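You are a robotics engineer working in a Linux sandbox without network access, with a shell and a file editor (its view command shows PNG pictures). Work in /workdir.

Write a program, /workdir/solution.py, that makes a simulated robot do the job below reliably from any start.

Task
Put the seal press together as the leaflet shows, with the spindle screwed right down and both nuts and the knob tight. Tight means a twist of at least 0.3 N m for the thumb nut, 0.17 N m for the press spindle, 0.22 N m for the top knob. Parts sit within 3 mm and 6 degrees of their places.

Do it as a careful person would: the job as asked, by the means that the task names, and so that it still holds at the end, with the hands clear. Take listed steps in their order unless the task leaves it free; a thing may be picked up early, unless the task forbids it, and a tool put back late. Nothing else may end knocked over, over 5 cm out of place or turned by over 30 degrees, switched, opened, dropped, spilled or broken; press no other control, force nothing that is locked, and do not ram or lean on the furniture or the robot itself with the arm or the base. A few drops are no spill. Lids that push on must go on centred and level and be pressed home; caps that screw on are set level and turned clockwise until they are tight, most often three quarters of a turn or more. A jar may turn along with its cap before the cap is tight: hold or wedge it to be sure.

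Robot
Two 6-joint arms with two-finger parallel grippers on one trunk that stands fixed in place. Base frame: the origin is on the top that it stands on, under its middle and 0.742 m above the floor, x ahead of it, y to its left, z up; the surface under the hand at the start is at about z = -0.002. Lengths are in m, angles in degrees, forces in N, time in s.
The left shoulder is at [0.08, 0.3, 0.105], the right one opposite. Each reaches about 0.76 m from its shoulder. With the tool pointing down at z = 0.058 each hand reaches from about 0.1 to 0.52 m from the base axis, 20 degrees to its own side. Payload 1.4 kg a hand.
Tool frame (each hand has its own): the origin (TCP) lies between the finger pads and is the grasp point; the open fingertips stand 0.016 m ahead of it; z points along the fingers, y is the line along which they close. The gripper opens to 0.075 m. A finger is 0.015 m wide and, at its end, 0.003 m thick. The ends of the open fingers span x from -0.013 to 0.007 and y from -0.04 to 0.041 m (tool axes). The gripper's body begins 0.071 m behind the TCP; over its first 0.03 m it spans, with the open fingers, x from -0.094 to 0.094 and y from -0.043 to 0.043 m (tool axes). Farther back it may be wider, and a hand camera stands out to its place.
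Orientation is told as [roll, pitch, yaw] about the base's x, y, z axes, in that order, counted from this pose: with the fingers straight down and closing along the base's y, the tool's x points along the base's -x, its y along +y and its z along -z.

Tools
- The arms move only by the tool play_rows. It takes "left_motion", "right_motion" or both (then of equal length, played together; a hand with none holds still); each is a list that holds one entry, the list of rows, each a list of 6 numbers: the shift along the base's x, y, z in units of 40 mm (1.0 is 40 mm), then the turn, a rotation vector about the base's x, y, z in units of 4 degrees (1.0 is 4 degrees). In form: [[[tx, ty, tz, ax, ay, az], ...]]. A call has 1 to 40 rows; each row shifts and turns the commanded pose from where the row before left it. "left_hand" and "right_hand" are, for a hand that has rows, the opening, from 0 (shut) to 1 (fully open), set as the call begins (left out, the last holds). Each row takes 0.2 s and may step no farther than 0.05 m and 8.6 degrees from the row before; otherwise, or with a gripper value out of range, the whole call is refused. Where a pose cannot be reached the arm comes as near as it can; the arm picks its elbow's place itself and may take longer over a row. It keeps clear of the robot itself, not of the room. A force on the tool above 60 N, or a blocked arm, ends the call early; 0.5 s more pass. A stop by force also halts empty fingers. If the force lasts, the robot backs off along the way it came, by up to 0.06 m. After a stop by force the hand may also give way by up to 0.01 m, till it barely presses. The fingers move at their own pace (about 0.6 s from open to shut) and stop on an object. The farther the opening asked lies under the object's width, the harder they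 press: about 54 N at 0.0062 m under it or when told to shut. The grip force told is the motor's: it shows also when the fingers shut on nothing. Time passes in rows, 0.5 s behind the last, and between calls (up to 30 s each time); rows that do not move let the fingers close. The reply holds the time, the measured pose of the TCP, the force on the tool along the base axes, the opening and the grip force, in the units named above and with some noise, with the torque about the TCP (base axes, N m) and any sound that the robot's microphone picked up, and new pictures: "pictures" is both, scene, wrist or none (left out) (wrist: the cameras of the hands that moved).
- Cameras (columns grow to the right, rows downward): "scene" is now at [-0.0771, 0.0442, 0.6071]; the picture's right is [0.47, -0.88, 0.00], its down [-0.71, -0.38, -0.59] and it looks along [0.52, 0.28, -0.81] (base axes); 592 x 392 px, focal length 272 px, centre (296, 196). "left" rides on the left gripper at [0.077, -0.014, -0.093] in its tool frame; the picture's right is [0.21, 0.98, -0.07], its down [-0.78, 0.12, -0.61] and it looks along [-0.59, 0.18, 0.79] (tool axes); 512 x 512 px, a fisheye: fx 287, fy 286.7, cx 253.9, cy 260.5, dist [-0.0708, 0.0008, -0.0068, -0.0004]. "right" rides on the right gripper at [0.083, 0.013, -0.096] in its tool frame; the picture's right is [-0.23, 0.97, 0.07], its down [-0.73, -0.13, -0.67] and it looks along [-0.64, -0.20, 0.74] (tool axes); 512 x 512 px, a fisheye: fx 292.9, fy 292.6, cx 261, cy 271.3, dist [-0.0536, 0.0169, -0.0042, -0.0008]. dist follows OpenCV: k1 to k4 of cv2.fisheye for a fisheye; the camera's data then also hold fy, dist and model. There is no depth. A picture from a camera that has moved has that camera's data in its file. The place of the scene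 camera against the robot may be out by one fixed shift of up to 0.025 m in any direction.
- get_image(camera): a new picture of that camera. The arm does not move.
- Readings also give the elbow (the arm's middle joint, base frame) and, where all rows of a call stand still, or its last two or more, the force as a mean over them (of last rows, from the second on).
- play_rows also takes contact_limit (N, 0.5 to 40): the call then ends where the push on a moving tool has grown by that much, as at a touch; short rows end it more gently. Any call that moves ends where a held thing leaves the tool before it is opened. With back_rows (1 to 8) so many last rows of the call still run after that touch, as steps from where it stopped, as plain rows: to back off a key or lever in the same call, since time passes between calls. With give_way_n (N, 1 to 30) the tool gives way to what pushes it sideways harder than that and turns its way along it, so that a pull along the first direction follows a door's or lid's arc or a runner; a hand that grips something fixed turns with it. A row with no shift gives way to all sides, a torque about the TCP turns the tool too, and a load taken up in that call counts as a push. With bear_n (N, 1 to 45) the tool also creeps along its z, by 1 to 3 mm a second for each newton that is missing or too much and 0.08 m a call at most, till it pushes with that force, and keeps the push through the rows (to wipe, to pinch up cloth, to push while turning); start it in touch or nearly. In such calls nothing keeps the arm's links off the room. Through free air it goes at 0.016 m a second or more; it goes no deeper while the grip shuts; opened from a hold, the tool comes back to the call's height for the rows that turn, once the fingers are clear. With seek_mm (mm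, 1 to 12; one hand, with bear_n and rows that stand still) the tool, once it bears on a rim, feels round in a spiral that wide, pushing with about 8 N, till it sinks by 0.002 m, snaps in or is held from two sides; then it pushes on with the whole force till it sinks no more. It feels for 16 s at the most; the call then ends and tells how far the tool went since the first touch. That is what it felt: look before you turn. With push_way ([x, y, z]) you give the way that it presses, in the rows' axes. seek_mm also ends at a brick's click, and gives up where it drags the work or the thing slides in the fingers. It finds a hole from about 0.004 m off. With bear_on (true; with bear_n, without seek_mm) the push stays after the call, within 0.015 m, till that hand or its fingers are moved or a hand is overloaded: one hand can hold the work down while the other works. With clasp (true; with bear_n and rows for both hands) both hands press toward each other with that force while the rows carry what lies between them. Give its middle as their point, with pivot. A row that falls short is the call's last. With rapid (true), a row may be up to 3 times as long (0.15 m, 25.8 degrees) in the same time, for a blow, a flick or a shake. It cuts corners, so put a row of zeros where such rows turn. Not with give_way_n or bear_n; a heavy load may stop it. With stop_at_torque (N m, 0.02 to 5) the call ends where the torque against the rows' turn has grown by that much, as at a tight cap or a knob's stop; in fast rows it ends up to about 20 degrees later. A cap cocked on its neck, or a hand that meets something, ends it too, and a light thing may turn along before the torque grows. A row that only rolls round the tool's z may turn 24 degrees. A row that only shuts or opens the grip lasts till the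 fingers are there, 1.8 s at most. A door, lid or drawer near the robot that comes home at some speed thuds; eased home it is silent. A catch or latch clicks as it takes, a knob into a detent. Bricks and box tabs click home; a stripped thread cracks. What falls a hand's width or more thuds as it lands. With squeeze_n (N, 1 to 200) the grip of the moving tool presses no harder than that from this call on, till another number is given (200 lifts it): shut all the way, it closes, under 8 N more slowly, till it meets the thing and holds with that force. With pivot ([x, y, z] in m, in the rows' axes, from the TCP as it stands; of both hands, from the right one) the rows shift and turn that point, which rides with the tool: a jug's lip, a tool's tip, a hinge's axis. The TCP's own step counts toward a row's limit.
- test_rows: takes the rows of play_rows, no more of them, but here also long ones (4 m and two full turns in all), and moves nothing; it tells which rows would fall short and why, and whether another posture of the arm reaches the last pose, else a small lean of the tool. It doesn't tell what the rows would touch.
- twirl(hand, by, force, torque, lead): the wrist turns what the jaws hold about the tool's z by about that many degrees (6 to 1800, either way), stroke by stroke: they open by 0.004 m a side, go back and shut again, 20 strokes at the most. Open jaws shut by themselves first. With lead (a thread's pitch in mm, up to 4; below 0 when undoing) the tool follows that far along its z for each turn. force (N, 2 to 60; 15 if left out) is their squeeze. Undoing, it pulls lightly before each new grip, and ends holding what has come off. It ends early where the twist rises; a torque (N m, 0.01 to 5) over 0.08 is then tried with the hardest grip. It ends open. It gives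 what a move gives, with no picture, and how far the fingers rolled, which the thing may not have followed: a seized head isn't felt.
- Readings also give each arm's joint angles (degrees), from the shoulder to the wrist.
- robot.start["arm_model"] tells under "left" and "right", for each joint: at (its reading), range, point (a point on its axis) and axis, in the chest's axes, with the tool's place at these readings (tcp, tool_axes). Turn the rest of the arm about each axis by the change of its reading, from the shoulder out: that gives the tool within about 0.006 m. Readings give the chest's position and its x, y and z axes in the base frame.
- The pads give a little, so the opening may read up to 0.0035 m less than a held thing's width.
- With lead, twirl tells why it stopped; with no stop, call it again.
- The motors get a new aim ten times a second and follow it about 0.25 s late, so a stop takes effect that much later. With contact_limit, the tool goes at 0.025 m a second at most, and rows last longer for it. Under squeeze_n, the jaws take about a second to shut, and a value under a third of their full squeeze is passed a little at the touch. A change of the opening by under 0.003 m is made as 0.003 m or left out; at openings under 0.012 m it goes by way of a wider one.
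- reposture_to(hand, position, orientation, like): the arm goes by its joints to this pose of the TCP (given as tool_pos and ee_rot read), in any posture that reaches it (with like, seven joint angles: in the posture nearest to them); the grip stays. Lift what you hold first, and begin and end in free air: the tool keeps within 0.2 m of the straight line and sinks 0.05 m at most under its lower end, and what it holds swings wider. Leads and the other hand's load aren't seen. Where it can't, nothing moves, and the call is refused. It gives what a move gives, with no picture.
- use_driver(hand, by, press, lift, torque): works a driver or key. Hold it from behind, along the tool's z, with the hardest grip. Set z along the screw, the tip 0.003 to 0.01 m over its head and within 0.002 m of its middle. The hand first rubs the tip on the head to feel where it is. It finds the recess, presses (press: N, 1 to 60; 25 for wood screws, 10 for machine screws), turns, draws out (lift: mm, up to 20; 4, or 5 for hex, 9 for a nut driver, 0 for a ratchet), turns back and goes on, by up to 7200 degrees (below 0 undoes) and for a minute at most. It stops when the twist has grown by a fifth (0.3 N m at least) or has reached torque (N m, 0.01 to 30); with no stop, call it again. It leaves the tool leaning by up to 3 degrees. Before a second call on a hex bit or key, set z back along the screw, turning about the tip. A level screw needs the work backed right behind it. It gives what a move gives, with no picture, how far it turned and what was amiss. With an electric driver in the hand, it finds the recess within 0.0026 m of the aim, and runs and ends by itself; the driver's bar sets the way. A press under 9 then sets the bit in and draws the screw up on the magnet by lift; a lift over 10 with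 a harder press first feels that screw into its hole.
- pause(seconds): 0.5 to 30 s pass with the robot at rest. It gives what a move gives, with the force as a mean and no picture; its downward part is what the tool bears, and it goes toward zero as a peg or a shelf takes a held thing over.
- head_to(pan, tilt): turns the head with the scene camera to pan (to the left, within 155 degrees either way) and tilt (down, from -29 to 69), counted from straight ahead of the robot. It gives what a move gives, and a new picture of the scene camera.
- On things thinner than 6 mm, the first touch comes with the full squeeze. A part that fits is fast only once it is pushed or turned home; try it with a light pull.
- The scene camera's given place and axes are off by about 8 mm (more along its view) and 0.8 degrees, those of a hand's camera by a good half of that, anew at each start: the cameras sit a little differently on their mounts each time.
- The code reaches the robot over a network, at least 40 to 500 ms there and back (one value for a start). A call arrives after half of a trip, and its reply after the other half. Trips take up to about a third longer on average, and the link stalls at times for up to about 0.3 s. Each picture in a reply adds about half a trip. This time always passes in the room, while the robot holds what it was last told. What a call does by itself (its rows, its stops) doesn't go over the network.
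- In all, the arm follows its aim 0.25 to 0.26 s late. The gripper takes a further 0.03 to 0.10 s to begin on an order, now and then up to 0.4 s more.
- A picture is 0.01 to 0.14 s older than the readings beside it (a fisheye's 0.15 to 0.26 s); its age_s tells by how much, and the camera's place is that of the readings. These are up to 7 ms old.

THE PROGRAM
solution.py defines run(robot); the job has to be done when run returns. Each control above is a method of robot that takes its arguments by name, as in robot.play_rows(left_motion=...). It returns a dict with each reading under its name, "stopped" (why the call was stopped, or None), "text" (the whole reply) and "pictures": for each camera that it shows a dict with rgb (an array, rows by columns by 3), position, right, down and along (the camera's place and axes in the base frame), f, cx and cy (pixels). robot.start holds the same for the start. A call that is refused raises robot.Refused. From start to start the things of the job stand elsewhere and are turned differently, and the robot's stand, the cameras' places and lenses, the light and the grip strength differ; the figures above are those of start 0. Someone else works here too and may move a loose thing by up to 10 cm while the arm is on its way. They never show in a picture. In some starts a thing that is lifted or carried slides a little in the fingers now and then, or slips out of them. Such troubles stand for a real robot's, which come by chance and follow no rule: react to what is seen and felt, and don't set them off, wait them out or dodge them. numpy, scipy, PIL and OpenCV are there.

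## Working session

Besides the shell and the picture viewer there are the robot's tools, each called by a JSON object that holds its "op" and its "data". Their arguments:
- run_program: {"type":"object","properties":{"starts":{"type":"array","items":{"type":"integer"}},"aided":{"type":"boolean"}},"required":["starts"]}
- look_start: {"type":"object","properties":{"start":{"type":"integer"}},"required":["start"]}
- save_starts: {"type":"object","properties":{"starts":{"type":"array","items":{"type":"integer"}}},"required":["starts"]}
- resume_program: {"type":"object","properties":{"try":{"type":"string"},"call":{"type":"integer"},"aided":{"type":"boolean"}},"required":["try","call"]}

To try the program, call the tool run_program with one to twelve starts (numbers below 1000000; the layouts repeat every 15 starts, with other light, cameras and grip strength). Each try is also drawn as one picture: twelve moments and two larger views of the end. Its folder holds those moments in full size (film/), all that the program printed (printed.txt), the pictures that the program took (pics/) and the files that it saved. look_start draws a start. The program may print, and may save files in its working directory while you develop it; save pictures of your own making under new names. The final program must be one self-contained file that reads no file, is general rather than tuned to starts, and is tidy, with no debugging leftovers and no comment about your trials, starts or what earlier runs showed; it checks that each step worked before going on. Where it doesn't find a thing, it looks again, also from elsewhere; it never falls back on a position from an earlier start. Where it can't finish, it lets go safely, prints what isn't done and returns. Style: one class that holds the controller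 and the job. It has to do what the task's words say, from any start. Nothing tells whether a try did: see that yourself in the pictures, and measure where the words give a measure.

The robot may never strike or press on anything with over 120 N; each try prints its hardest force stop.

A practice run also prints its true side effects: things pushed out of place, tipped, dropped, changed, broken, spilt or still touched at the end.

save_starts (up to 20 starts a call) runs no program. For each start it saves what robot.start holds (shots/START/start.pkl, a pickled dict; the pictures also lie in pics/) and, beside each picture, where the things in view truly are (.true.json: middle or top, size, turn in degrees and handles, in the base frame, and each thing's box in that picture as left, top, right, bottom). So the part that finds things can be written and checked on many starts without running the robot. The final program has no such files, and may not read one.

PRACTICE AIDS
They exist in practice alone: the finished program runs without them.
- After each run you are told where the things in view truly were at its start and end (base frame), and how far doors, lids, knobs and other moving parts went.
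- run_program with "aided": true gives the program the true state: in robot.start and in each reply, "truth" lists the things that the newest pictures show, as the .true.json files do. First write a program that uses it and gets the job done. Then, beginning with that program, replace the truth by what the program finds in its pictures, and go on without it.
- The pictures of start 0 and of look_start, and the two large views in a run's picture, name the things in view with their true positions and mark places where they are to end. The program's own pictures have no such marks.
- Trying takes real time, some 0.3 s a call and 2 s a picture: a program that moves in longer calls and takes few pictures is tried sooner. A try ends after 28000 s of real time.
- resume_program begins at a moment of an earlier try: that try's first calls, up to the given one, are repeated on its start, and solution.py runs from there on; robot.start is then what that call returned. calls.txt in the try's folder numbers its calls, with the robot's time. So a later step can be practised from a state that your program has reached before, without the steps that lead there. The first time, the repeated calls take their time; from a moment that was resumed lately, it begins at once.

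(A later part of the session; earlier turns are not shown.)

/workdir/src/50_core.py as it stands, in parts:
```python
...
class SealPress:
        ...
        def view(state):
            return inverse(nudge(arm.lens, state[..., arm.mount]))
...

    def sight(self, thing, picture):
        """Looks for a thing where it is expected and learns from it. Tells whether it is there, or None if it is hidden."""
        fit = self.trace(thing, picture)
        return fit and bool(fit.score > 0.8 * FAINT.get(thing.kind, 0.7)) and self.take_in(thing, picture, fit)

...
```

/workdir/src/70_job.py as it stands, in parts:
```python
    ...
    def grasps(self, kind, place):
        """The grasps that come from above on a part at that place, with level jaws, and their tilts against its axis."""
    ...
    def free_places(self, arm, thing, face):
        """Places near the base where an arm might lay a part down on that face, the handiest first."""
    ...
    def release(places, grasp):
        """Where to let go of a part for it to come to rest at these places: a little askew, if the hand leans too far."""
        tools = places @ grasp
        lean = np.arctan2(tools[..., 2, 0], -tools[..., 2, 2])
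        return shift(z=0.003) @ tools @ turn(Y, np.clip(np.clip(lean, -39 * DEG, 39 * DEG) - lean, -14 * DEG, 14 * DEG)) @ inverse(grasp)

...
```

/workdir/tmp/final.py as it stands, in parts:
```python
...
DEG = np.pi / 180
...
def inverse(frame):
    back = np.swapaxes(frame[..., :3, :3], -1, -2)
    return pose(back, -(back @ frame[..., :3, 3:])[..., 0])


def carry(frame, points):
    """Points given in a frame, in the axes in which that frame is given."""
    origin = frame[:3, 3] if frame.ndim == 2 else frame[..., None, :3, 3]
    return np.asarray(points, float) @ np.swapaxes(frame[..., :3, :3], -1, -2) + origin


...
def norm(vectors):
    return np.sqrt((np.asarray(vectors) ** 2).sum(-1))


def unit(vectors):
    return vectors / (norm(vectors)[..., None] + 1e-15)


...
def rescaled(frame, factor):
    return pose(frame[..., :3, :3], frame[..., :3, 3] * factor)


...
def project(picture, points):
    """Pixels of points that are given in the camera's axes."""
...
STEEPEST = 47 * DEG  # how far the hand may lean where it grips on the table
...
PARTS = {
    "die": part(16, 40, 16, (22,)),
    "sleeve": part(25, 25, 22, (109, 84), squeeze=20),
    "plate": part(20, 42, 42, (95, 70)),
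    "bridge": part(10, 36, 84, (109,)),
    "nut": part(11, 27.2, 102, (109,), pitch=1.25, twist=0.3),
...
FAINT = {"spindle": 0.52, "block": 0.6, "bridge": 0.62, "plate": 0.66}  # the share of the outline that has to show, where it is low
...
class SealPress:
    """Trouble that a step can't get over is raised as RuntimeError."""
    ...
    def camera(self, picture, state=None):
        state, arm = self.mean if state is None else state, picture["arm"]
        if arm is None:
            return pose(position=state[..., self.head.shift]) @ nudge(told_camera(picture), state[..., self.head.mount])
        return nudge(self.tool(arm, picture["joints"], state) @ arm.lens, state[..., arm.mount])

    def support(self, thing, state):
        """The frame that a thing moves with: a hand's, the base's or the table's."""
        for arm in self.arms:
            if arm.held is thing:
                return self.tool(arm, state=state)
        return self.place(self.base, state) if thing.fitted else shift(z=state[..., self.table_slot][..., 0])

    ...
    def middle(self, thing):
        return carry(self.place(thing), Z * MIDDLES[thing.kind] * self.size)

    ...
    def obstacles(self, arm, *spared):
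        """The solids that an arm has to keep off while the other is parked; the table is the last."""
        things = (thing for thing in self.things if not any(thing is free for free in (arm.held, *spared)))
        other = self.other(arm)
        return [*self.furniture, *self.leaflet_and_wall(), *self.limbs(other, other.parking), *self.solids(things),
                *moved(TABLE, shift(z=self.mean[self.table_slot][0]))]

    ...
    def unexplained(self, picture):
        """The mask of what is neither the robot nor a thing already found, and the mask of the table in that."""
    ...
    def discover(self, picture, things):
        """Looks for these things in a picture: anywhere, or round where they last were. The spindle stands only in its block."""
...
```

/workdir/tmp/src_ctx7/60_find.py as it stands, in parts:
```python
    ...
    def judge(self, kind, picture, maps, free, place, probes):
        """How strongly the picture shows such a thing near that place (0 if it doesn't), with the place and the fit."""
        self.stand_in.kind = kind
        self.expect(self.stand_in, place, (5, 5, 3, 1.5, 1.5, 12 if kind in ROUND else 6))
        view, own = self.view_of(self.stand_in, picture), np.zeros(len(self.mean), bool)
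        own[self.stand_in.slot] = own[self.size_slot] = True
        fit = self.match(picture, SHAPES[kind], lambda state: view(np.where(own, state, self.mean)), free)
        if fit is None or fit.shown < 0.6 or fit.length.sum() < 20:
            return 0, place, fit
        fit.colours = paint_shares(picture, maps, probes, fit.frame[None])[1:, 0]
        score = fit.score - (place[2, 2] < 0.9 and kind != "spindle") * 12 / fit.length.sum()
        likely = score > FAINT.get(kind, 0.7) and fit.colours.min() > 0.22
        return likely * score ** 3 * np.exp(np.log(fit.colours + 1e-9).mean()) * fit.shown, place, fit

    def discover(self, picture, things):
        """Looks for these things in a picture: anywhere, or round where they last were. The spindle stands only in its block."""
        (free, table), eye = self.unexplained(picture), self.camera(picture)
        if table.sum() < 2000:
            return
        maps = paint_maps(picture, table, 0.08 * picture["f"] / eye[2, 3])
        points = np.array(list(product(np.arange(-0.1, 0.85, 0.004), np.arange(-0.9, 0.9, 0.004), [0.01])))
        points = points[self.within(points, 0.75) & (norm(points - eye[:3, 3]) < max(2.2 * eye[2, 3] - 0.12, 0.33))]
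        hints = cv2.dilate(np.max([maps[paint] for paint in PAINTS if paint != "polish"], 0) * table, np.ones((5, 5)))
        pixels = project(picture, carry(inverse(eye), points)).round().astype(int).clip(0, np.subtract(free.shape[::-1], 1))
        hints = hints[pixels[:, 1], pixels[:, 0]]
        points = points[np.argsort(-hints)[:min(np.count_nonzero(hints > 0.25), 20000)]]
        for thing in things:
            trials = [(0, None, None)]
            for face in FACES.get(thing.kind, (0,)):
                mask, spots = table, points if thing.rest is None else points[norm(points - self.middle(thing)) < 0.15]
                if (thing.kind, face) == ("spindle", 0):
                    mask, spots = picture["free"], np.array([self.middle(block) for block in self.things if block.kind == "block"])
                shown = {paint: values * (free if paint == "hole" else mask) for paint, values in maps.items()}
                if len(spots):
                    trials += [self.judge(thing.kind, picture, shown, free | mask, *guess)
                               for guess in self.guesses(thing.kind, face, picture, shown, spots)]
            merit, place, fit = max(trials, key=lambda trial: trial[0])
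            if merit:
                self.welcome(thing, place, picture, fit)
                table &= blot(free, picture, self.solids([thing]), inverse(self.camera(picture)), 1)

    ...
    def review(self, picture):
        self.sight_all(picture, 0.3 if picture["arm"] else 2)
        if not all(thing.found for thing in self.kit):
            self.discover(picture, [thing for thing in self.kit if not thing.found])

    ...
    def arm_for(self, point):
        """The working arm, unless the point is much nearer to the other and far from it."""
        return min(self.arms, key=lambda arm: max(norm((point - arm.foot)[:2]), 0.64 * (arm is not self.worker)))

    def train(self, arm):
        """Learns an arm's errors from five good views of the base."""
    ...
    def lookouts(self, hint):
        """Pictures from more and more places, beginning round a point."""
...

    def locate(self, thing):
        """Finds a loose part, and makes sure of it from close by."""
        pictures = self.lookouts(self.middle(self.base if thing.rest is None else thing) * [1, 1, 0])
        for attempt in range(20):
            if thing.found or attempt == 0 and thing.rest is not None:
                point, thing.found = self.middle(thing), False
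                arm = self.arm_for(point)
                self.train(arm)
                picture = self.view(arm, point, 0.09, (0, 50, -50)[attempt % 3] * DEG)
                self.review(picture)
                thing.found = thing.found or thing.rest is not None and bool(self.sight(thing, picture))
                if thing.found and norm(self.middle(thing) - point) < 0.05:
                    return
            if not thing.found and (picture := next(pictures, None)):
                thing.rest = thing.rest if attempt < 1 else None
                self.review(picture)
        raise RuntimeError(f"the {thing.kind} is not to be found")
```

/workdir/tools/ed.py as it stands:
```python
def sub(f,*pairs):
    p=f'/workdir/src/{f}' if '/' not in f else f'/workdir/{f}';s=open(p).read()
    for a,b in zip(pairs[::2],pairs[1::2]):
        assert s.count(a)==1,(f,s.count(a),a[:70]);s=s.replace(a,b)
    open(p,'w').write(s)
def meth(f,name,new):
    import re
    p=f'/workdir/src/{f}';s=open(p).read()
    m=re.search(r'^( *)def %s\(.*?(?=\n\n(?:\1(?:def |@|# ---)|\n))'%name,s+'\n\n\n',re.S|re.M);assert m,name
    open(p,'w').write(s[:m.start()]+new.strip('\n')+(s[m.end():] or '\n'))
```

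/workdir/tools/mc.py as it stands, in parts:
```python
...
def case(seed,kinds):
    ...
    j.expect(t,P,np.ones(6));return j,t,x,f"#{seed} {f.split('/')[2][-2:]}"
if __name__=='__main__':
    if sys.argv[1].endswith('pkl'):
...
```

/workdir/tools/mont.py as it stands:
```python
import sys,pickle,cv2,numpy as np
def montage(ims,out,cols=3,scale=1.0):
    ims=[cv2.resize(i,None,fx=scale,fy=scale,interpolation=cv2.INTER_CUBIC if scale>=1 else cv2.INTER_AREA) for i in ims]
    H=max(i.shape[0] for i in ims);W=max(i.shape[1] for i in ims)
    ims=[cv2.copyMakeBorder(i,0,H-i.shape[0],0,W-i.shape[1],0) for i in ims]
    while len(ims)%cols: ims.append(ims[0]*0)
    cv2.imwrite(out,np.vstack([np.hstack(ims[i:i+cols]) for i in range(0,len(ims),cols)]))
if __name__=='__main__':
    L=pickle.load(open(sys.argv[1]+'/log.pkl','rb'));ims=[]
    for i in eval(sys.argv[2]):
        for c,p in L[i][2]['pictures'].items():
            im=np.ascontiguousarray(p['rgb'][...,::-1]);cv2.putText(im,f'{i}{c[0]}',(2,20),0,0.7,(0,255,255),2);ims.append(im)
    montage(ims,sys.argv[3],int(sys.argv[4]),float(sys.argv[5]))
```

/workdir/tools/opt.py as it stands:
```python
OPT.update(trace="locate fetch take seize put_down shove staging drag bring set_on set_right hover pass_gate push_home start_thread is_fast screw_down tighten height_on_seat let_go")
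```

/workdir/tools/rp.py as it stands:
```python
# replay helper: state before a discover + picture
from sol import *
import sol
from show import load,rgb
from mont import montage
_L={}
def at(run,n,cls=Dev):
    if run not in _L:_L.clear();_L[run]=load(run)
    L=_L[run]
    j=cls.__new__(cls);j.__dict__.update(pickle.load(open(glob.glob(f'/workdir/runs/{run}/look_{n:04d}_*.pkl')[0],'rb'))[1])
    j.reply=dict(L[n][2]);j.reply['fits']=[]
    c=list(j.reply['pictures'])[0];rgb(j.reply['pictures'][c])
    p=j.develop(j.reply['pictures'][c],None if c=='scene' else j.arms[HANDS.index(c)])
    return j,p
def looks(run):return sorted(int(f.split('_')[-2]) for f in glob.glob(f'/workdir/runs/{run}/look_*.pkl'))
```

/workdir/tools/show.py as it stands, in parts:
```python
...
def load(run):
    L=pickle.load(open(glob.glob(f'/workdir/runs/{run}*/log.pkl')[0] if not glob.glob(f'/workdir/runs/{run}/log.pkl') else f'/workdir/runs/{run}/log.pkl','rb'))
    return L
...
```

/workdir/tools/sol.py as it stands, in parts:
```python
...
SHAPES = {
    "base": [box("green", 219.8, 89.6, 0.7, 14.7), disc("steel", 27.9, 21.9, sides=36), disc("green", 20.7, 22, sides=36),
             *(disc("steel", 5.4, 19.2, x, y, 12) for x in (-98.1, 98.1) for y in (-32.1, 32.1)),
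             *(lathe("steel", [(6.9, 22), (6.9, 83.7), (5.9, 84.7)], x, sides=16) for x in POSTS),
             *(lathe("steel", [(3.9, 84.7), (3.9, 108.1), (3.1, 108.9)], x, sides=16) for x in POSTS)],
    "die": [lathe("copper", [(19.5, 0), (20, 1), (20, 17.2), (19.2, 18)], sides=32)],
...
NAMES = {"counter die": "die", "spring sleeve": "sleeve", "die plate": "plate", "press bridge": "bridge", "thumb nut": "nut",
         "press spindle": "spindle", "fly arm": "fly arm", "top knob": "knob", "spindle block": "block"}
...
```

```bash
cd /workdir/tools && cat > s3.py <<'E'
from rp import *
ims=[]
for run,n,pt in [('018_start42',310,(.085,.062,.01)),('018_start42',312,(.085,.062,.01)),('018_start31',427,(.464,-.12,.016)),('018_start31',429,(.464,-.12,.016)),('018_start35',252,(.41,-.157,.005)),('018_start35',254,(.41,-.157,.005))]:
    j,p=at(run,n);u,v=project(p,carry(inverse(j.camera(p)),pt)).astype(int);u=np.clip(u,60,452);v=np.clip(v,60,452)
    free,table=j.unexplained(p)
    im=(255*(p['rgb'][...,::-1]/255.)**.75).astype(np.uint8)
    im=cv2.resize(im[v-60:v+60,u-60:u+60],None,fx=3,fy=3,interpolation=cv2.INTER_CUBIC)
    m=cv2.resize(table[v-60:v+60,u-60:u+60],None,fx=3,fy=3,interpolation=cv2.INTER_NEAREST)
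    cv2.drawContours(im,cv2.findContours(m,cv2.RETR_LIST,cv2.CHAIN_APPROX_NONE)[0],-1,(255,0,255),1)
    ims.append(im)
montage(ims,'/workdir/tmp/a.png',3)
E
python3 s3.py
```

```text
(no output)
```

View /workdir/tmp/a.png

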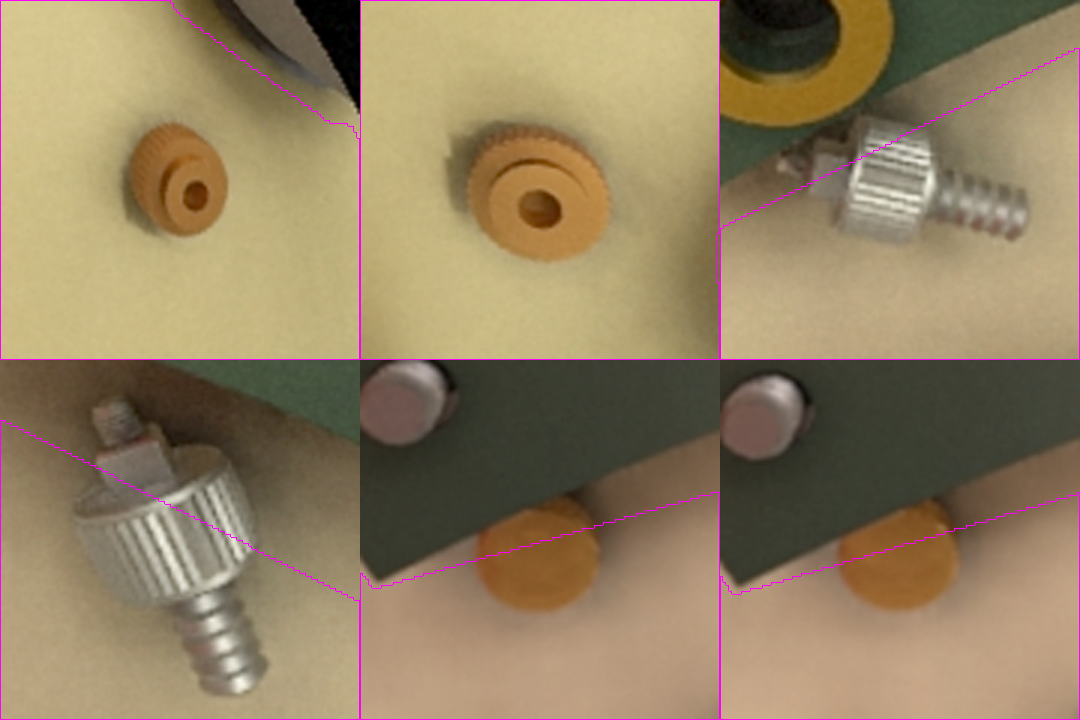

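```bash
cd /workdir/tools && cat > /tmp/e4.py <<'E'
from ed import *
meth('30_fit.py','blot','''
def blot(mask, picture, shape, frame, rim=3):
    """Clears a shape, given in the camera's axes, and a rim round it out of a mask."""
    for part in shape:
        points = carry(frame, np.vstack([part.corners, part.points[::3]]))
        points = unit(points[points[:, 2] > 0.005])
        if len(points) > 2:
            ring = points[cv2.convexHull(np.float32(points[:, :2] / points[:, 2:]), returnPoints=False).ravel()]
            ring = np.linspace(ring, np.roll(ring, -1, 0), 8, axis=1).reshape(-1, 3)
            pixels = [project(picture, ring).round().astype(np.int32)]
            cv2.polylines(cv2.fillPoly(mask, pixels, 0), pixels, True, 0, 2 * rim)
    return mask
''')
E
PYTHONPATH=. python3 /tmp/e4.py && cd .. && grep -n "blot(" src/*.py | cut -c1-170; tail -c 200 src/30_fit.py | cat -A | tail -4; ./build.sh; cd tools; cat > dt.py <<'E'
# detection regression: dt.py out part nparts runs...   (all candidates of each loose thing in view)
from rp import *
import rp
out,part,parts=sys.argv[1],int(sys.argv[2]),int(sys.argv[3])
class T(Dev):
    def say(self,*a):pass
    def judge(self,kind,picture,*a):
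        m,place,fit=SealPress.judge(self,kind,picture,*a)
        if fit is not None and hasattr(fit,'colours'):
            P=self.camera(picture)@rescaled(fit.frame,self.size)
            self.c.append(dict(m=m,face=round(np.arccos(place[2,2].clip(-1,1))/DEG),P=P,score=fit.score,col=fit.colours,shown=fit.shown,len=fit.length.sum(),d=norm(fit.frame[:3,3]),sup=fit.support.sum()))
        return m,place,fit
R=[]
runs=[r.split('/')[-1] for g in sys.argv[4:] for r in sorted(glob.glob('/workdir/runs/'+g))]
for run in runs[part::parts]:
    seen=set()
    for n in looks(run):
        try:j,p=at(run,n,T)
        except IndexError:continue
        if not p['arm'] or not j.reply.get('truth') or p['arm'].lessons<3:continue
        for i,t in enumerate(j.kit):
            if t.fitted or i==0 or t.kind not in os.environ.get('KINDS','nut knob sleeve spindle'):continue
            j,p=at(run,n,T);t=j.kit[i]
            if t.rest is None:continue
            TT=[x for x in j.reply['truth'] if NAMES.get(x['name'])==t.kind and norm(j.middle(t)-x['centre'])<(0.02 if t.found else .14) and x['centre'][2]<.06]
            if not TT:continue
            x=TT[0];c=np.array(x['centre']);q=carry(inverse(j.camera(p)),c)
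            key=(i,*(q*50).round())
            if norm(q)>.3 or key in seen:continue
            seen.add(key)
            u,v=project(p,q).astype(int)
            if not(0<=u<512 and 0<=v<512 and p['free'][v,u]):continue
            t.found=False;j.c=[];SealPress.discover(j,p,[t])
            R.append(dict(run=run,n=n,kind=t.kind,truth=x,c=j.c,uv=(u,v),k=j.size,d=norm(q)))
pickle.dump(R,open(f'/workdir/tmp/{out}{part}.pkl','wb'))
E
(timeout 560 python3 dt.py dt 0 2 '018_*' & timeout 560 python3 dt.py dt 1 2 '018_*'; wait); ls -la ../tmp/dt*
```

```text
src/30_fit.py:116:def blot(mask, picture, shape, frame, rim=3):
src/50_core.py:158:            blot(picture["free"], picture, shape, inverse(self.camera(picture)))
src/60_find.py:7:        blot(mask, picture, self.furniture, inverse(eye), 2)
src/60_find.py:8:        table = blot(mask, picture, self.solids(thing for thing in self.kit if thing.found), inverse(eye), 1).copy()
src/60_find.py:13:        return mask, blot(table, picture, backdrop[:1], inverse(eye), 2)
src/60_find.py:85:                table &= blot(free, picture, self.solids([thing]), inverse(self.camera(picture)), 1)
            pixels = [project(picture, ring).round().astype(np.int32)]$
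            cv2.polylines(cv2.fillPoly(mask, pixels, 0), pixels, True, 0, 2 * rim)$
    return mask$
$
-rw-r--r-- 1 agent agent 294532 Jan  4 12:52 ../tmp/dt0.pkl
-rw-r--r-- 1 agent agent 293096 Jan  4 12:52 ../tmp/dt1.pkl
```

```bash
cd /workdir/tools && cat > da.py <<'E'
from sol import *
import collections
R=[r for f in glob.glob('/workdir/tmp/%s?.pkl'%sys.argv[1]) for r in pickle.load(open(f,'rb'))]
def right(r,c):
    top=max(p.corners[:,2].max() for p in SHAPES[r['kind']])*r['k']
    e=carry(c['P'],[0,0,top/2])-r['truth']['centre']
    return abs(c['face']-r['truth']['tilt'])<30 and norm(e[:2])<.009
def report(merit,verbose=True):
    S=collections.Counter();bad=[]
    for r in R:
        ms=[merit(r,c) for c in r['c']]
        if not ms or max(ms)<=0:res='none'
        else:res='ok' if right(r,r['c'][int(np.argmax(ms))]) else 'WRONG'
        S[r['kind'],round(r['truth']['tilt']/90)*90,res]+=1
        if res!='ok':
            bad.append(r)
            if verbose:
                f=lambda c:f"f{c['face']} m{merit(r,c):.2f} sc{c['score']:.2f} col{c['col'].min():.2f} sh{c['shown']:.2f} L{c['len']:.0f}"
                g=[c for c in r['c'] if right(r,c)]
                print(res,r['run'][-2:],r['n'],r['kind'],r['truth']['tilt'],'d%.2f'%r['d'],'| best right',f(max(g,key=lambda c:c['score'])) if g else '-','| won',f(r['c'][int(np.argmax(ms))]) if res=='WRONG' else '')
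    print(sorted(S.items()));return bad
if __name__=='__main__':
    bad=report(lambda r,c:c['m'])
    from show import load,rgb
    from mont import montage
    ims=[]
    for r in bad[:24]:
        im=cv2.imread(glob.glob(f"/workdir/runs/{r['run']}/my/{r['n']}_*.png")[0]);u,v=np.clip(r['uv'],50,462)
        im=cv2.resize(im[v-50:v+50,u-50:u+50],None,fx=2,fy=2,interpolation=cv2.INTER_CUBIC);cv2.putText(im,f"{r['run'][-2:]} {r['n']}",(2,16),0,.5,(0,255,255),1);ims.append(im)
    ims and montage(ims,'/workdir/tmp/a.png',6)
E
python3 da.py dt
```

```text
none 31 15 knob 0 d0.28 | best right - | won 
WRONG 31 229 nut 0 d0.26 | best right f0 m0.44 sc0.92 col0.57 sh1.00 L112 | won f0 m0.59 sc0.90 col0.81 sh1.00 L131
none 33 98 spindle 90 d0.21 | best right - | won 
none 36 102 spindle 0 d0.18 | best right f0 m0.00 sc0.53 col0.21 sh0.68 L217 | won 
WRONG 36 272 nut 0 d0.22 | best right - | won f0 m0.73 sc0.99 col0.76 sh1.00 L120
WRONG 36 272 nut 0 d0.22 | best right f0 m0.42 sc0.82 col0.75 sh1.00 L113 | won f0 m0.73 sc0.99 col0.76 sh1.00 L120
WRONG 38 271 nut 0 d0.20 | best right f0 m0.40 sc0.86 col0.63 sh1.00 L126 | won f0 m0.68 sc0.99 col0.70 sh1.00 L130
WRONG 40 274 nut 0 d0.21 | best right f0 m0.50 sc0.92 col0.64 sh1.00 L124 | won f0 m0.63 sc0.99 col0.66 sh1.00 L123
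none 42 15 spindle 90 d0.16 | best right f90 m0.00 sc0.59 col0.15 sh0.67 L237 | won 
WRONG 42 910 nut 180 d0.20 | best right f180 m0.54 sc0.99 col0.68 sh1.00 L167 | won f0 m0.68 sc0.99 col0.70 sh1.00 L129
WRONG 42 1216 nut 180 d0.20 | best right f180 m0.53 sc0.98 col0.70 sh1.00 L169 | won f0 m0.65 sc0.99 col0.67 sh1.00 L131
none 30 57 sleeve 0 d0.19 | best right f0 m0.00 sc0.98 col0.18 sh1.00 L231 | won 
none 32 49 nut 0 d0.29 | best right - | won 
WRONG 32 437 spindle 90 d0.27 | best right f90 m0.09 sc0.53 col0.55 sh1.00 L208 | won f90 m0.10 sc0.58 col0.37 sh0.91 L179
none 32 439 spindle 90 d0.21 | best right f90 m0.00 sc0.54 col0.01 sh0.77 L198 | won 
none 32 621 knob 0 d0.26 | best right f0 m0.00 sc0.55 col0.38 sh0.73 L74 | won 
none 39 146 nut 0 d0.20 | best right - | won 
[(('knob', 0, 'none'), 2), (('knob', 0, 'ok'), 29), (('nut', 0, 'WRONG'), 5), (('nut', 0, 'none'), 2), (('nut', 0, 'ok'), 45), (('nut', 180, 'WRONG'), 2), (('sleeve', 0, 'none'), 1), (('sleeve', 0, 'ok'), 36), (('spindle', 0, 'none'), 1), (('spindle', 0, 'ok'), 13), (('spindle', 90, 'WRONG'), 1), (('spindle', 90, 'none'), 3), (('spindle', 90, 'ok'), 32)]
```

View /workdir/tmp/a.png

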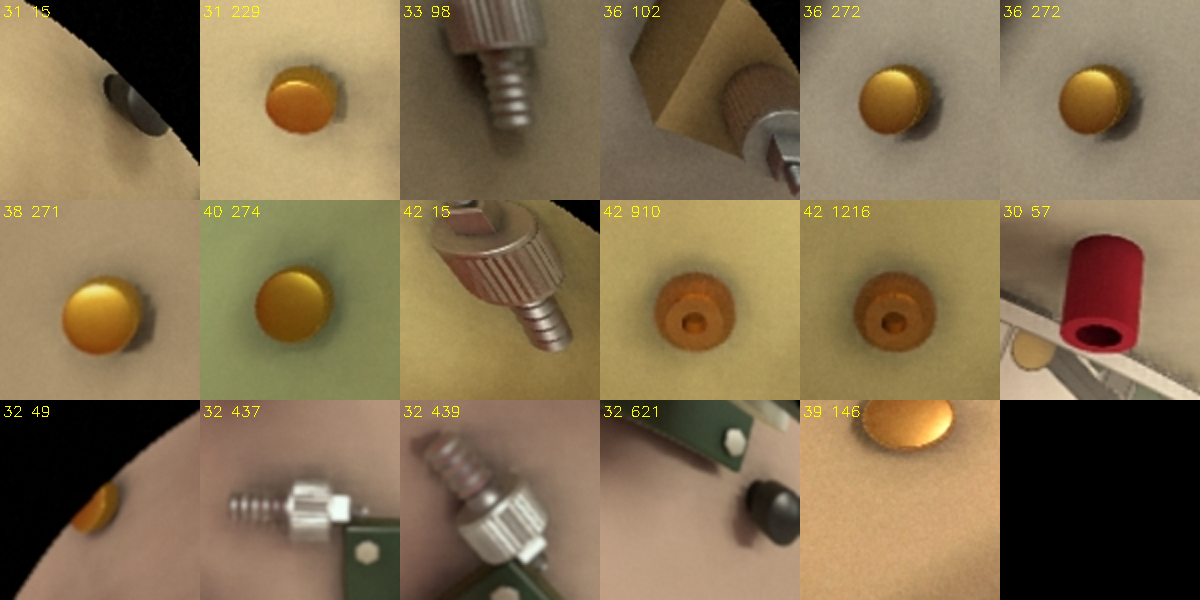

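```bash
cd /workdir/tools && cat > db.py <<'E'
from da import *
def merit(r,c):
    score=c['score']-(c['face']>0 and r['kind']!='spindle')*(20/c['len'])**2
    likely=score>FAINT.get(r['kind'],.7) and c['col'].min()>.22
    return likely*score**3*np.exp(np.log(c['col']+1e-9).mean())**.5*c['shown']*c['len']*c['d']/20
report(merit)
for kind in ('nut','knob','sleeve'):
    o=[]
    for r in R:
        if r['kind']!=kind:continue
        near=[c for c in r['c'] if norm((c['P'][:3,3]-r['truth']['centre'])[:2])<.03]
        g=max([merit(r,c) for c in near if right(r,c)],default=0);b=max([merit(r,c) for c in near if abs(c['face']-r['truth']['tilt'])>30],default=0)
        if g or b:o.append(round(b/(g+1e-3),2))
    print(kind,np.sort(o)[::-1][:25])
o=[]
for r in R:
    if r['kind']=='spindle' and r['truth']['tilt']>60:
        g=max([c['score'] for c in r['c'] if right(r,c)],default=0);b=max([c['score'] for c in r['c'] if not right(r,c) and c['col'].min()>.22],default=0);o.append((g,b))
print(np.array(sorted(o)).T)
E
python3 db.py dt | cut -c1-220
```

```text
none 31 15 knob 0 d0.28 | best right - | won 
WRONG 31 229 nut 0 d0.26 | best right f0 m0.82 sc0.92 col0.57 sh1.00 L112 | won f0 m0.93 sc0.90 col0.81 sh1.00 L131
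none 33 98 spindle 90 d0.21 | best right - | won 
none 36 102 spindle 0 d0.18 | best right f0 m0.00 sc0.53 col0.21 sh0.68 L217 | won 
WRONG 36 272 nut 0 d0.22 | best right - | won f0 m1.12 sc0.99 col0.76 sh1.00 L120
WRONG 36 272 nut 0 d0.22 | best right f0 m0.64 sc0.82 col0.75 sh1.00 L113 | won f0 m1.12 sc0.99 col0.76 sh1.00 L120
WRONG 38 271 nut 0 d0.20 | best right f0 m0.70 sc0.86 col0.63 sh1.00 L126 | won f0 m1.16 sc0.99 col0.70 sh1.00 L130
WRONG 40 274 nut 0 d0.21 | best right f0 m0.83 sc0.92 col0.64 sh1.00 L124 | won f0 m1.03 sc0.99 col0.66 sh1.00 L123
none 42 15 spindle 90 d0.16 | best right f90 m0.00 sc0.59 col0.15 sh0.67 L237 | won 
none 30 57 sleeve 0 d0.19 | best right f0 m0.00 sc0.98 col0.18 sh1.00 L231 | won 
none 32 49 nut 0 d0.29 | best right - | won 
WRONG 32 437 spindle 90 d0.27 | best right f90 m0.33 sc0.53 col0.55 sh1.00 L208 | won f90 m0.34 sc0.58 col0.37 sh0.91 L179
none 32 439 spindle 90 d0.21 | best right f90 m0.00 sc0.54 col0.01 sh0.77 L198 | won 
none 32 621 knob 0 d0.26 | best right f0 m0.00 sc0.55 col0.38 sh0.73 L74 | won 
none 39 146 nut 0 d0.20 | best right - | won 
[(('knob', 0, 'none'), 2), (('knob', 0, 'ok'), 29), (('nut', 0, 'WRONG'), 5), (('nut', 0, 'none'), 2), (('nut', 0, 'ok'), 45), (('nut', 180, 'ok'), 2), (('sleeve', 0, 'none'), 1), (('sleeve', 0, 'ok'), 36), (('spindle', 
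nut [0.92 0.91 0.89 0.88 0.84 0.83 0.82 0.81 0.79 0.77 0.76 0.72 0.66 0.65 0.64 0.63 0.62 0.61 0.61 0.61 0.6  0.58 0.58 0.57 0.57]
knob [0.7  0.7  0.68 0.57 0.55 0.44 0.43 0.39 0.38 0.   0.   0.   0.   0.   0.   0.   0.   0.   0.   0.   0.   0.   0.   0.   0.  ]
sleeve [0.38 0.37 0.34 0.3  0.29 0.26 0.23 0.23 0.21 0.21 0.19 0.   0.   0.   0.   0.   0.   0.   0.   0.   0.   0.   0.   0.   0.  ]
[[0.   0.53 0.54 0.55 0.55 0.56 0.56 0.58 0.59 0.59 0.62 0.64 0.64 0.64 0.65 0.65 0.65 0.67 0.68 0.69 0.69 0.7  0.7  0.71 0.71 0.71 0.72 0.74 0.74 0.75 0.76 0.77 0.77 0.78 0.82 0.83]
 [0.5  0.58 0.45 0.37 0.5  0.   0.44 0.52 0.52 0.58 0.53 0.52 0.   0.55 0.54 0.58 0.48 0.5  0.52 0.54 0.55 0.   0.59 0.53 0.56 0.55 0.58 0.58 0.54 0.59 0.64 0.56 0.59 0.55 0.   0.65]]
```

```bash
cd /workdir/tools && cat > /tmp/e5.py <<'E'
from ed import *
F='60_find.py'
sub(F,'''        score = fit.score - (place[2, 2] < 0.9 and kind != "spindle") * 12 / fit.length.sum()
        likely = score > FAINT.get(kind, 0.7) and fit.colours.min() > 0.22
        return likely * score ** 3 * np.exp(np.log(fit.colours + 1e-9).mean()) * fit.shown, place, fit
''','''        spare = fit.score - FAINT.get(kind, 0.7) - (place[2, 2] < 0.9 and kind != "spindle") * (22 / fit.length.sum()) ** 2
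        merit = (spare + 0.05) * fit.shown * fit.length.sum() * norm(fit.frame[:3, 3]) * np.sqrt(fit.colours.mean())
        return merit * (spare > 0 and fit.colours.min() > 0.22), place, fit
''','''values * (free if paint == "hole" else mask) for''','''np.where(free if paint == "hole" else mask, values, 0.25) for''')
meth(F,'locate','''
    def locate(self, thing):
        """Finds a loose part, and looks at it from close by till two pictures in a row agree on how it lies."""
        pictures = self.lookouts(self.middle(self.base if thing.rest is None else thing) * [1, 1, 0])
        for attempt in range(24):
            if thing.found or attempt == 0 and thing.rest is not None:
                place, known, thing.found = self.place(thing), thing.found, False
                arm = self.arm_for(self.middle(thing))
                self.train(arm)
                picture = self.view(arm, self.middle(thing), 0.09, (0, 50, -50)[attempt % 3] * DEG)
                self.review(picture)
                thing.found = thing.found or thing.rest is not None and bool(self.sight(thing, picture, 1))
                if known and thing.found and (norm((self.place(thing) - place)[:3, 2:].T) < (0.4, 0.04)).all():
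                    return
            if not thing.found and (picture := next(pictures, None)):
                thing.rest = thing.rest if attempt < 1 else None
                self.review(picture)
        raise RuntimeError(f"the {thing.kind} is not to be found")
''')
sub('50_core.py','def sight(self, thing, picture):','def sight(self, thing, picture, strictness=0.8):','fit.score > 0.8 * FAINT','fit.score > strictness * FAINT')
E
PYTHONPATH=. python3 /tmp/e5.py && cd .. && ./build.sh; cd tools; export KINDS="nut knob sleeve spindle die plate bridge fly arm block"; (timeout 560 python3 dt.py dt 0 2 '018_*' & timeout 560 python3 dt.py dt 1 2 '018_*'; wait); sed -i 's/^def merit(r,c):/def merit(r,c):\n    return c["m"]/' db.py; python3 db.py dt | cut -c1-600; python3 da.py dt >/dev/null
```

```text
none 31 15 knob 0 d0.28 | best right - | won 
WRONG 31 229 nut 0 d0.26 | best right f0 m5.68 sc0.92 col0.57 sh1.00 L112 | won f0 m6.17 sc0.89 col0.81 sh1.00 L131
none 31 413 block 0 d0.27 | best right - | won 
none 31 429 block 0 d0.23 | best right - | won 
none 36 102 block 0 d0.20 | best right - | won 
none 36 272 fly arm 0 d0.27 | best right - | won 
WRONG 36 272 nut 0 d0.22 | best right - | won f0 m7.84 sc0.99 col0.76 sh1.00 L120
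WRONG 36 272 nut 0 d0.22 | best right f0 m4.00 sc0.82 col0.75 sh1.00 L113 | won f0 m7.85 sc0.99 col0.76 sh1.00 L120
none 38 141 bridge 0 d0.27 | best right - | won 
WRONG 38 271 nut 0 d0.20 | best right f0 m4.61 sc0.86 col0.63 sh1.00 L126 | won f0 m8.14 sc0.99 col0.70 sh1.00 L130
none 40 197 bridge 0 d0.20 | best right - | won 
WRONG 40 274 nut 0 d0.21 | best right f0 m5.74 sc0.92 col0.64 sh1.00 L124 | won f0 m7.20 sc0.99 col0.66 sh1.00 L123
none 32 49 nut 0 d0.29 | best right - | won 
WRONG 32 437 spindle 90 d0.27 | best right f90 m0.00 sc0.52 col0.55 sh1.00 L206 | won f90 m4.62 sc0.59 col0.43 sh0.92 L197
WRONG 32 439 spindle 90 d0.21 | best right f90 m1.43 sc0.54 col0.25 sh0.77 L198 | won f90 m1.57 sc0.56 col0.32 sh0.67 L165
none 32 621 knob 0 d0.26 | best right f0 m-0.00 sc0.55 col0.51 sh0.73 L74 | won 
none 39 20 fly arm 0 d0.24 | best right - | won 
none 39 20 block 0 d0.29 | best right - | won 
none 39 20 die 0 d0.21 | best right - | won 
none 39 146 nut 0 d0.20 | best right - | won 
WRONG 39 233 nut 0 d0.20 | best right f0 m2.30 sc0.75 col0.74 sh1.00 L135 | won f0 m2.38 sc0.95 col0.52 sh0.64 L86
none 39 384 block 0 d0.30 | best right - | won 
none 41 15 block 180 d0.17 | best right - | won 
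none 41 45 bridge 0 d0.20 | best right - | won 
WRONG 41 292 block 180 d0.15 | best right - | won f0 m21.57 sc0.94 col0.72 sh0.94 L435
WRONG 41 366 block 180 d0.19 | best right - | won f0 m27.52 sc0.99 col0.74 sh1.00 L358
WRONG 41 374 block 180 d0.20 | best right - | won f0 m27.56 sc0.99 col0.74 sh1.00 L352
WRONG 41 376 block 180 d0.19 | best right - | won f0 m27.28 sc0.99 col0.74 sh1.00 L355
WRONG 41 378 block 180 d0.20 | best right - | won f0 m27.28 sc0.99 col0.74 sh1.00 L352
[(('block', 0, 'none'), 5), (('block', 0, 'ok'), 45), (('block', 180, 'WRONG'), 5), (('block', 180, 'none'), 1), (('bridge', 0, 'none'), 3), (('bridge', 0, 'ok'), 21), (('die', 0, 'none'), 1), (('die', 0, 'ok'), 13), (('fly arm', 0, 'none'), 2), (('fly arm', 0, 'ok'), 37), (('knob', 0, 'none'), 2), (('knob', 0, 'ok'), 29), (('nut', 0, 'WRONG'), 6), (('nut', 0, 'none'), 2), (('nut', 0, 'ok'), 44), (('nut', 180, 'ok'), 2), (('plate', 0, 'ok'), 18), (('sleeve', 0, 'ok'), 37), (('spindle', 0, 'ok'), 14), (('spindle', 90, 'WRONG'), 2), (('spindle', 90, 'ok'), 34)]
nut [0.92 0.9  0.86 0.78 0.78 0.77 0.74 0.73 0.7  0.68 0.64 0.57 0.53 0.47 0.46 0.46 0.44 0.44 0.41 0.41 0.41 0.4  0.4  0.38 0.37]
knob [ 0.66  0.58  0.55  0.49  0.4   0.21  0.2   0.17 -0.   -0.   -0.   -0.   -0.   -0.   -0.   -0.   -0.   -0.   -0.   -0.   -0.   -0.   -0.   -0.   -0.  ]
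sleeve [ 0.33  0.28  0.23  0.22  0.2   0.12  0.1   0.1   0.09  0.09 -0.   -0.   -0.   -0.   -0.   -0.   -0.   -0.   -0.   -0.   -0.   -0.   -0.   -0.   -0.  ]
[[0.52 0.54 0.55 0.55 0.55 0.56 0.56 0.58 0.59 0.62 0.64 0.64 0.64 0.65 0.65 0.65 0.67 0.68 0.69 0.69 0.69 0.7  0.71 0.71 0.71 0.72 0.72 0.74 0.74 0.75 0.75 0.77 0.77 0.78 0.83 0.84]
 [0.59 0.56 0.37 0.5  0.49 0.   0.44 0.52 0.58 0.53 0.52 0.   0.64 0.54 0.58 0.48 0.5  0.53 0.54 0.58 0.55 0.52 0.62 0.53 0.65 0.58 0.53 0.58 0.54 0.59 0.64 0.56 0.59 0.67 0.65 0.58]]
```

```bash
cd /workdir && python3 - <<'E'
import glob,json
for s in range(15):
    T={}
    for f in glob.glob(f'shots/{s}/pics/*.true.json')+glob.glob(f'shots/{s}/*.true.json'):
        d=json.load(open(f))
        for t in (d if isinstance(d,list) else d.get('things',d)):
            T[(t['name'],tuple(t['centre']))]=t
    print(s,len(T),[(t['name'],t['tilt']) for t in T.values() if t.get('tilt',0)>5])
E
cd tools; cat > dc.py <<'E'
from da import *
from mont import montage
ims=[]
for r in R:
    if r['kind']!='nut':continue
    near=[c for c in r['c'] if norm((c['P'][:3,3]-r['truth']['centre'])[:2])<.03]
    g=max([c for c in near if right(r,c)],key=lambda c:c['m'],default=0);b=max([c for c in near if abs(c['face']-r['truth']['tilt'])>30],key=lambda c:c['m'],default=0)
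    if g and b and b['m']>.6*g['m']:
        f=lambda c:f"f{c['face']} m{c['m']:.2f} sc{c['score']:.2f} col{c['col']} sh{c['shown']:.2f} L{c['len']:.0f}"
        print(r['run'][-2:],r['n'],'d%.2f'%r['d'],f(g),'|',f(b))
        im=cv2.imread(glob.glob(f"/workdir/runs/{r['run']}/my/{r['n']}_*.png")[0]);u,v=np.clip(r['uv'],35,477)
        im=cv2.resize(im[v-35:v+35,u-35:u+35],None,fx=3,fy=3,interpolation=cv2.INTER_CUBIC);cv2.putText(im,f"{r['run'][-2:]} {r['n']}",(2,16),0,.5,(0,255,255),1);ims.append(im)
montage(ims,'/workdir/tmp/a.png',6)
E
python3 dc.py dt
```

```text
0 12 []
1 12 [('press spindle', 90)]
2 12 [('press spindle', 90)]
3 12 [('press spindle', 90)]
4 0 []
5 12 []
6 12 []
7 12 [('press spindle', 90)]
8 12 []
9 12 [('press spindle', 90)]
10 12 []
11 12 [('press spindle', 90), ('spindle block', 180)]
12 11 [('press spindle', 90)]
13 12 [('press spindle', 90), ('spindle block', 180)]
14 12 [('press spindle', 90)]
33 214 d0.22 f0 m5.86 sc0.92 col[0.72] sh1.00 L122 | f90 m4.33 sc0.88 col[0.76] sh1.00 L118
36 51 d0.30 f0 m4.86 sc0.92 col[0.49] sh1.00 L83 | f90 m3.39 sc0.92 col[0.42] sh1.00 L84
36 272 d0.22 f0 m4.00 sc0.82 col[0.75] sh1.00 L113 | f90 m3.07 sc0.85 col[0.68] sh1.00 L102
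42 910 d0.20 f180 m8.49 sc0.99 col[0.73 0.68] sh1.00 L167 | f0 m7.78 sc0.99 col[0.7] sh1.00 L129
42 1216 d0.20 f180 m8.37 sc0.98 col[0.7  0.72] sh1.00 L169 | f0 m7.51 sc0.99 col[0.67] sh1.00 L131
32 15 d0.27 f0 m4.32 sc0.84 col[0.76] sh1.00 L89 | f90 m2.75 sc0.85 col[0.82] sh1.00 L81
35 264 d0.20 f0 m2.24 sc0.88 col[0.62] sh0.67 L85 | f90 m1.52 sc0.82 col[0.66] sh0.81 L96
39 20 d0.28 f0 m5.52 sc0.96 col[0.86] sh0.85 L83 | f90 m4.29 sc0.96 col[0.84] sh0.86 L84
41 15 d0.21 f0 m7.70 sc0.96 col[0.94] sh1.00 L120 | f90 m6.60 sc0.95 col[0.94] sh1.00 L120
41 45 d0.26 f0 m6.74 sc0.92 col[0.89] sh1.00 L103 | f90 m5.25 sc0.91 col[0.89] sh1.00 L103
41 91 d0.16 f0 m7.83 sc0.99 col[0.85] sh1.00 L151 | f90 m5.75 sc0.92 col[0.83] sh1.00 L150
```

View /workdir/tmp/a.png

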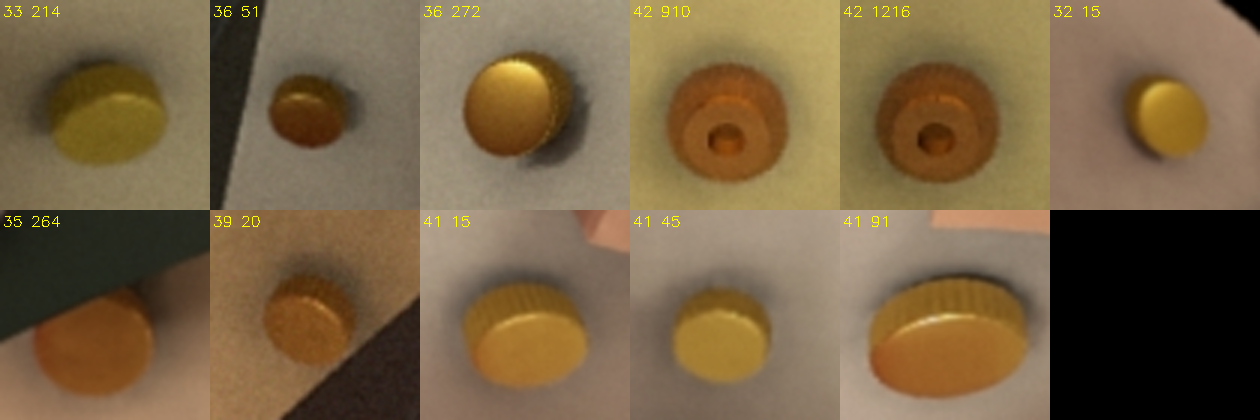

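```bash
cd /workdir/tools && PYTHONPATH=. python3 - <<'E'
from ed import *
sub('60_find.py','(place[2, 2] < 0.9 and kind != "spindle") * (22 / fit.length.sum()) ** 2','(abs(place[2, 2]) < 0.5 and kind != "spindle") * 9 / fit.length.sum()')
E
cd ..; ./build.sh; cd tools; cat mc.py mcd.py mc.sh; python3 mcd.py 88 | cut -c1-200 | head -30
```

```text
# Monte-Carlo test of the fetch planner with ideal actions:  mc.py seed count [kinds]
from sol import *
import copy
class Done(Exception):pass
class Ideal(SealPress):
    def locate(s,t):pass
    def train(s,a):pass
    def sight_all(s,*a):pass
    def view(s,*a,**k):pass
    def take(s,arm,t,g):s.acts.append(f"take {arm.hand[0]} {np.arccos(-(s.place(t)@g)[2,2].clip(-1,1))/DEG:.0f}/{np.arccos(-g[2,2].clip(-1,1))/DEG:.0f}");s.t=t
    def put_down(s,arm,goal):s.expect(s.t,goal,np.ones(6));s.acts.append(f"put {(s.middle(s.t)[:2]/MM).round()}")
    def travel(s,*a):pass
    def rise(s,*a):pass
    def slide(s,arm,T,*a):s.sl.append(T)
    def grip(s,*a):pass
    def drag(s,t):
        s.sl=[]
        if super().drag(t):s.expect(t,shift(*(s.sl[1]-s.sl[0])[:3,3])@s.place(t),np.ones(6));s.acts.append('drag');return True
    def shoves(s,arm,t):
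        for o in super().shoves(arm,t):s.o=o;yield o
    def shove(s,t):
        s.sl=[];super().shove(t);point,push=s.o;p=s.place(t)
        end=0 if t.kind in ROUND or abs(unit(push)@p[:3,0])>.5 else round((point-s.middle(t))@p[:3,0]/.045)
        st=norm(push)/(1+abs(end));s.expect(t,shift(*st*unit(push))@p@turn(Z,st*end*(unit(push)@p[:3,1])/.045),np.ones(6))
        s.acts.append(f"shove {(push[:2]/MM).round()} e{end} tilt {np.arccos(-s.sl[0][2,2])/DEG:.0f} {'fork' if abs(s.sl[0][:3,1]@unit(push))<.4 else 'flat'}")
def state(f):
    j=Ideal.__new__(Ideal);j.__dict__.update(pickle.load(open(f,'rb'))[1]);j.acts=[];return j
def go(j,t,x,label):
    t0=time.process_time()
    m=j.middle(t);head=f"{label} {t.kind} face {np.arccos(j.place(t)[2,2].clip(-1,1))/DEG:.0f} at {(m[:2]/MM).round()} b {(carry(inverse(j.place(j.base)),m)[:2]/MM).round()} r {min(norm((m-a.foot)[:2]) for a in j.arms):.2f}"
    try:j.fetch(t,x);r='ok'
    except RuntimeError as e:r='FAIL '+str(e)
    print(r,head,'|',', '.join(j.acts),f'{time.process_time()-t0:.0f}s',flush=True)
def case(seed,kinds):
    R=np.random.default_rng(seed)
    kind=R.choice(kinds);f=R.choice(sorted(glob.glob(f'../runs/018_start*/mark_*_{kind.replace(" ","")}.pkl')));j=state(f)
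    kind,x=STEPS[len(j.done)];t=[t for t in j.kit if t.kind==kind and not t.fitted][0]
    face=90 if kind=='spindle' else R.choice([0,0,*FACES.get(kind,(0,))])
    while True:
        near=R.random()<.5
        p=carry(j.place(j.base),[R.uniform(-1,1)*(.16 if near else .45),R.uniform(-1,1)*(.09 if near else .21),0])
        P=j.resting(kind,face,p[None],R.uniform(0,7))[0]
        rim=np.vstack([q.points[::4] for q in SHAPES[kind]])*j.size
        if j.within(p[None],.69)[0] and p[0]>.06 and (np.abs(carry(inverse(j.place(j.base)),p)[:2])>[.12,.05]).any() and room_between(carry(P,rim)[None],0,j.obstacles(j.worker,t)[:-1])[0]>.001:break
    j.expect(t,P,np.ones(6));return j,t,x,f"#{seed} {f.split('/')[2][-2:]}"
if __name__=='__main__':
    if sys.argv[1].endswith('pkl'):
        for f in sys.argv[1:]:
            j=state(f);kind,x=STEPS[len(j.done)]
            for t in j.kit:
                if t.kind==kind and not t.fitted:j.acts=[];go(j,t,x,f[-30:])
    else:
        for seed in range(int(sys.argv[1]),int(sys.argv[1])+int(sys.argv[2])):go(*case(seed,sys.argv[3].split(',') if len(sys.argv)>3 and sys.argv[3] else list(PARTS)))
from mc import *
j,t,x,l=case(int(sys.argv[1]),sys.argv[2].split(',') if len(sys.argv)>2 else list(PARTS));p=j.place(t);g,ti=j.grasps(t.kind,p);print(l,j.size,j.middle(t))
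for a in j.arms:
    c=j.rate_grasps(a,t,p,g)
    for face in 0,90:
        P=j.free_places(a,t,face)
        print(a.hand,face,len(P),[(round(ti[i]/DEG),round(c[i],1),len(j.places_for(a,t,P,g[i]))) for i in np.argsort(c)[:min(10,np.isfinite(c).sum())]])
a=j.worker
for P in j.free_places(a,t,90)[:200:20]:
    h,le=j.grasps(t.kind,P);k=np.abs(le)<55*DEG;print(P[:2,3],round(heading(P[:,2])/DEG),le[k]/DEG,j.rate_grasps(a,t,P,h[k]))
export OMP_NUM_THREADS=1 OPENBLAS_NUM_THREADS=1; (timeout 500 python3 mc.py 0 $1 "$2" > ../tmp/mc0.txt 2>&1 &  timeout 500 python3 mc.py 1000 $1 "$2" > ../tmp/mc1.txt 2>&1; wait); cat ../tmp/mc[01].txt | cut -c1-4 | sort | uniq -c; cat ../tmp/mc[01].txt | grep -v "^ok" | tr -s ' ' | cut -c10-${3:-200} | head -${4:-12}
#88 32 0.977739416909061 [ 0.22  0.01 -0.  ]
left 0 200 [(-172, np.float64(0.1), 0), (-165, np.float64(0.1), 0), (-135, np.float64(0.1), 0), (-158, np.float64(0.1), 0), (-142, np.float64(0.1), 0), (-150, np.float64(0.1), 0), (-172, np.float64(0.
left 90 200 [(-172, np.float64(0.1), 0), (-165, np.float64(0.1), 0), (-135, np.float64(0.1), 0), (-158, np.float64(0.1), 0), (-142, np.float64(0.1), 0), (-150, np.float64(0.1), 0), (-172, np.float64(0
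right 0 200 [(-150, np.float64(0.0), 0), (-142, np.float64(0.0), 0), (-158, np.float64(0.0), 0), (-165, np.float64(0.0), 0), (-172, np.float64(0.0), 0), (-180, np.float64(0.0), 0), (172, np.float64(0.
right 90 200 [(-150, np.float64(0.0), 0), (-142, np.float64(0.0), 0), (-158, np.float64(0.0), 0), (-165, np.float64(0.0), 0), (-172, np.float64(0.0), 0), (-180, np.float64(0.0), 0), (172, np.float64(0
[ 0.21 -0.  ] -90 [-52.5 -45.   45.   52.5] [0.79  inf  inf  inf]
[0.17 0.02] -150 [-52.5 -45.   45.   52.5] [inf inf inf inf]
[0.14 0.02] -150 [-52.5 -45.   45.   52.5] [inf inf inf inf]
[0.18 0.03] 60 [-52.5 -45.   45.   52.5] [inf inf inf inf]
[0.1  0.03] 60 [-52.5 -45.   45.   52.5] [inf inf inf inf]
[0.25 0.01] 180 [-52.5 -45.   45.   52.5] [1.2   inf  inf 4.56]
[0.13 0.01] 30 [-52.5 -45.   45.   52.5] [inf inf inf inf]
[ 0.13 -0.  ] -90 [-52.5 -45.   45.   52.5] [0.24  inf  inf  inf]
[0.22 0.04] 0 [-52.5 -45.   45.   52.5] [inf inf inf inf]
[0.1  0.02] -30 [-52.5 -45.   45.   52.5] [3.33  inf  inf  inf]
```

```bash
cd /workdir/tools && cat > mcf.py <<'E'
from mc import *
j,t,x,l=case(88,list(PARTS));p=j.place(t);g,ti=j.grasps(t.kind,p);a=j.worker
P=j.free_places(a,t,90);table=j.obstacles(a,t)[-1]
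for tilt in (-142.5,-135,135,142.5):
    G=g[np.isclose(ti,tilt*DEG)][0]
    T=j.release(P,G)@G;ok=T[:,2,2]<-np.cos(STEEPEST);print(tilt,ok.sum(),np.unique((np.arccos(-(P@G)[:,2,2])/DEG).round()),np.unique((np.arccos(-T[:,2,2])/DEG).round()),np.unique((P@G)[:,2,1].round(2)))
print(p)
E
python3 mcf.py
```

```text
-142.5 200 [52.] [39.] [0.]
-135 200 [45.] [39.] [0.]
135 0 [135.] [121.] [0.]
142.5 0 [128.] [114.] [0.]
[[-0.66 -0.76  0.    0.22]
 [-0.76  0.66  0.    0.01]
 [-0.    0.   -1.    0.01]
 [ 0.    0.    0.    1.  ]]
```

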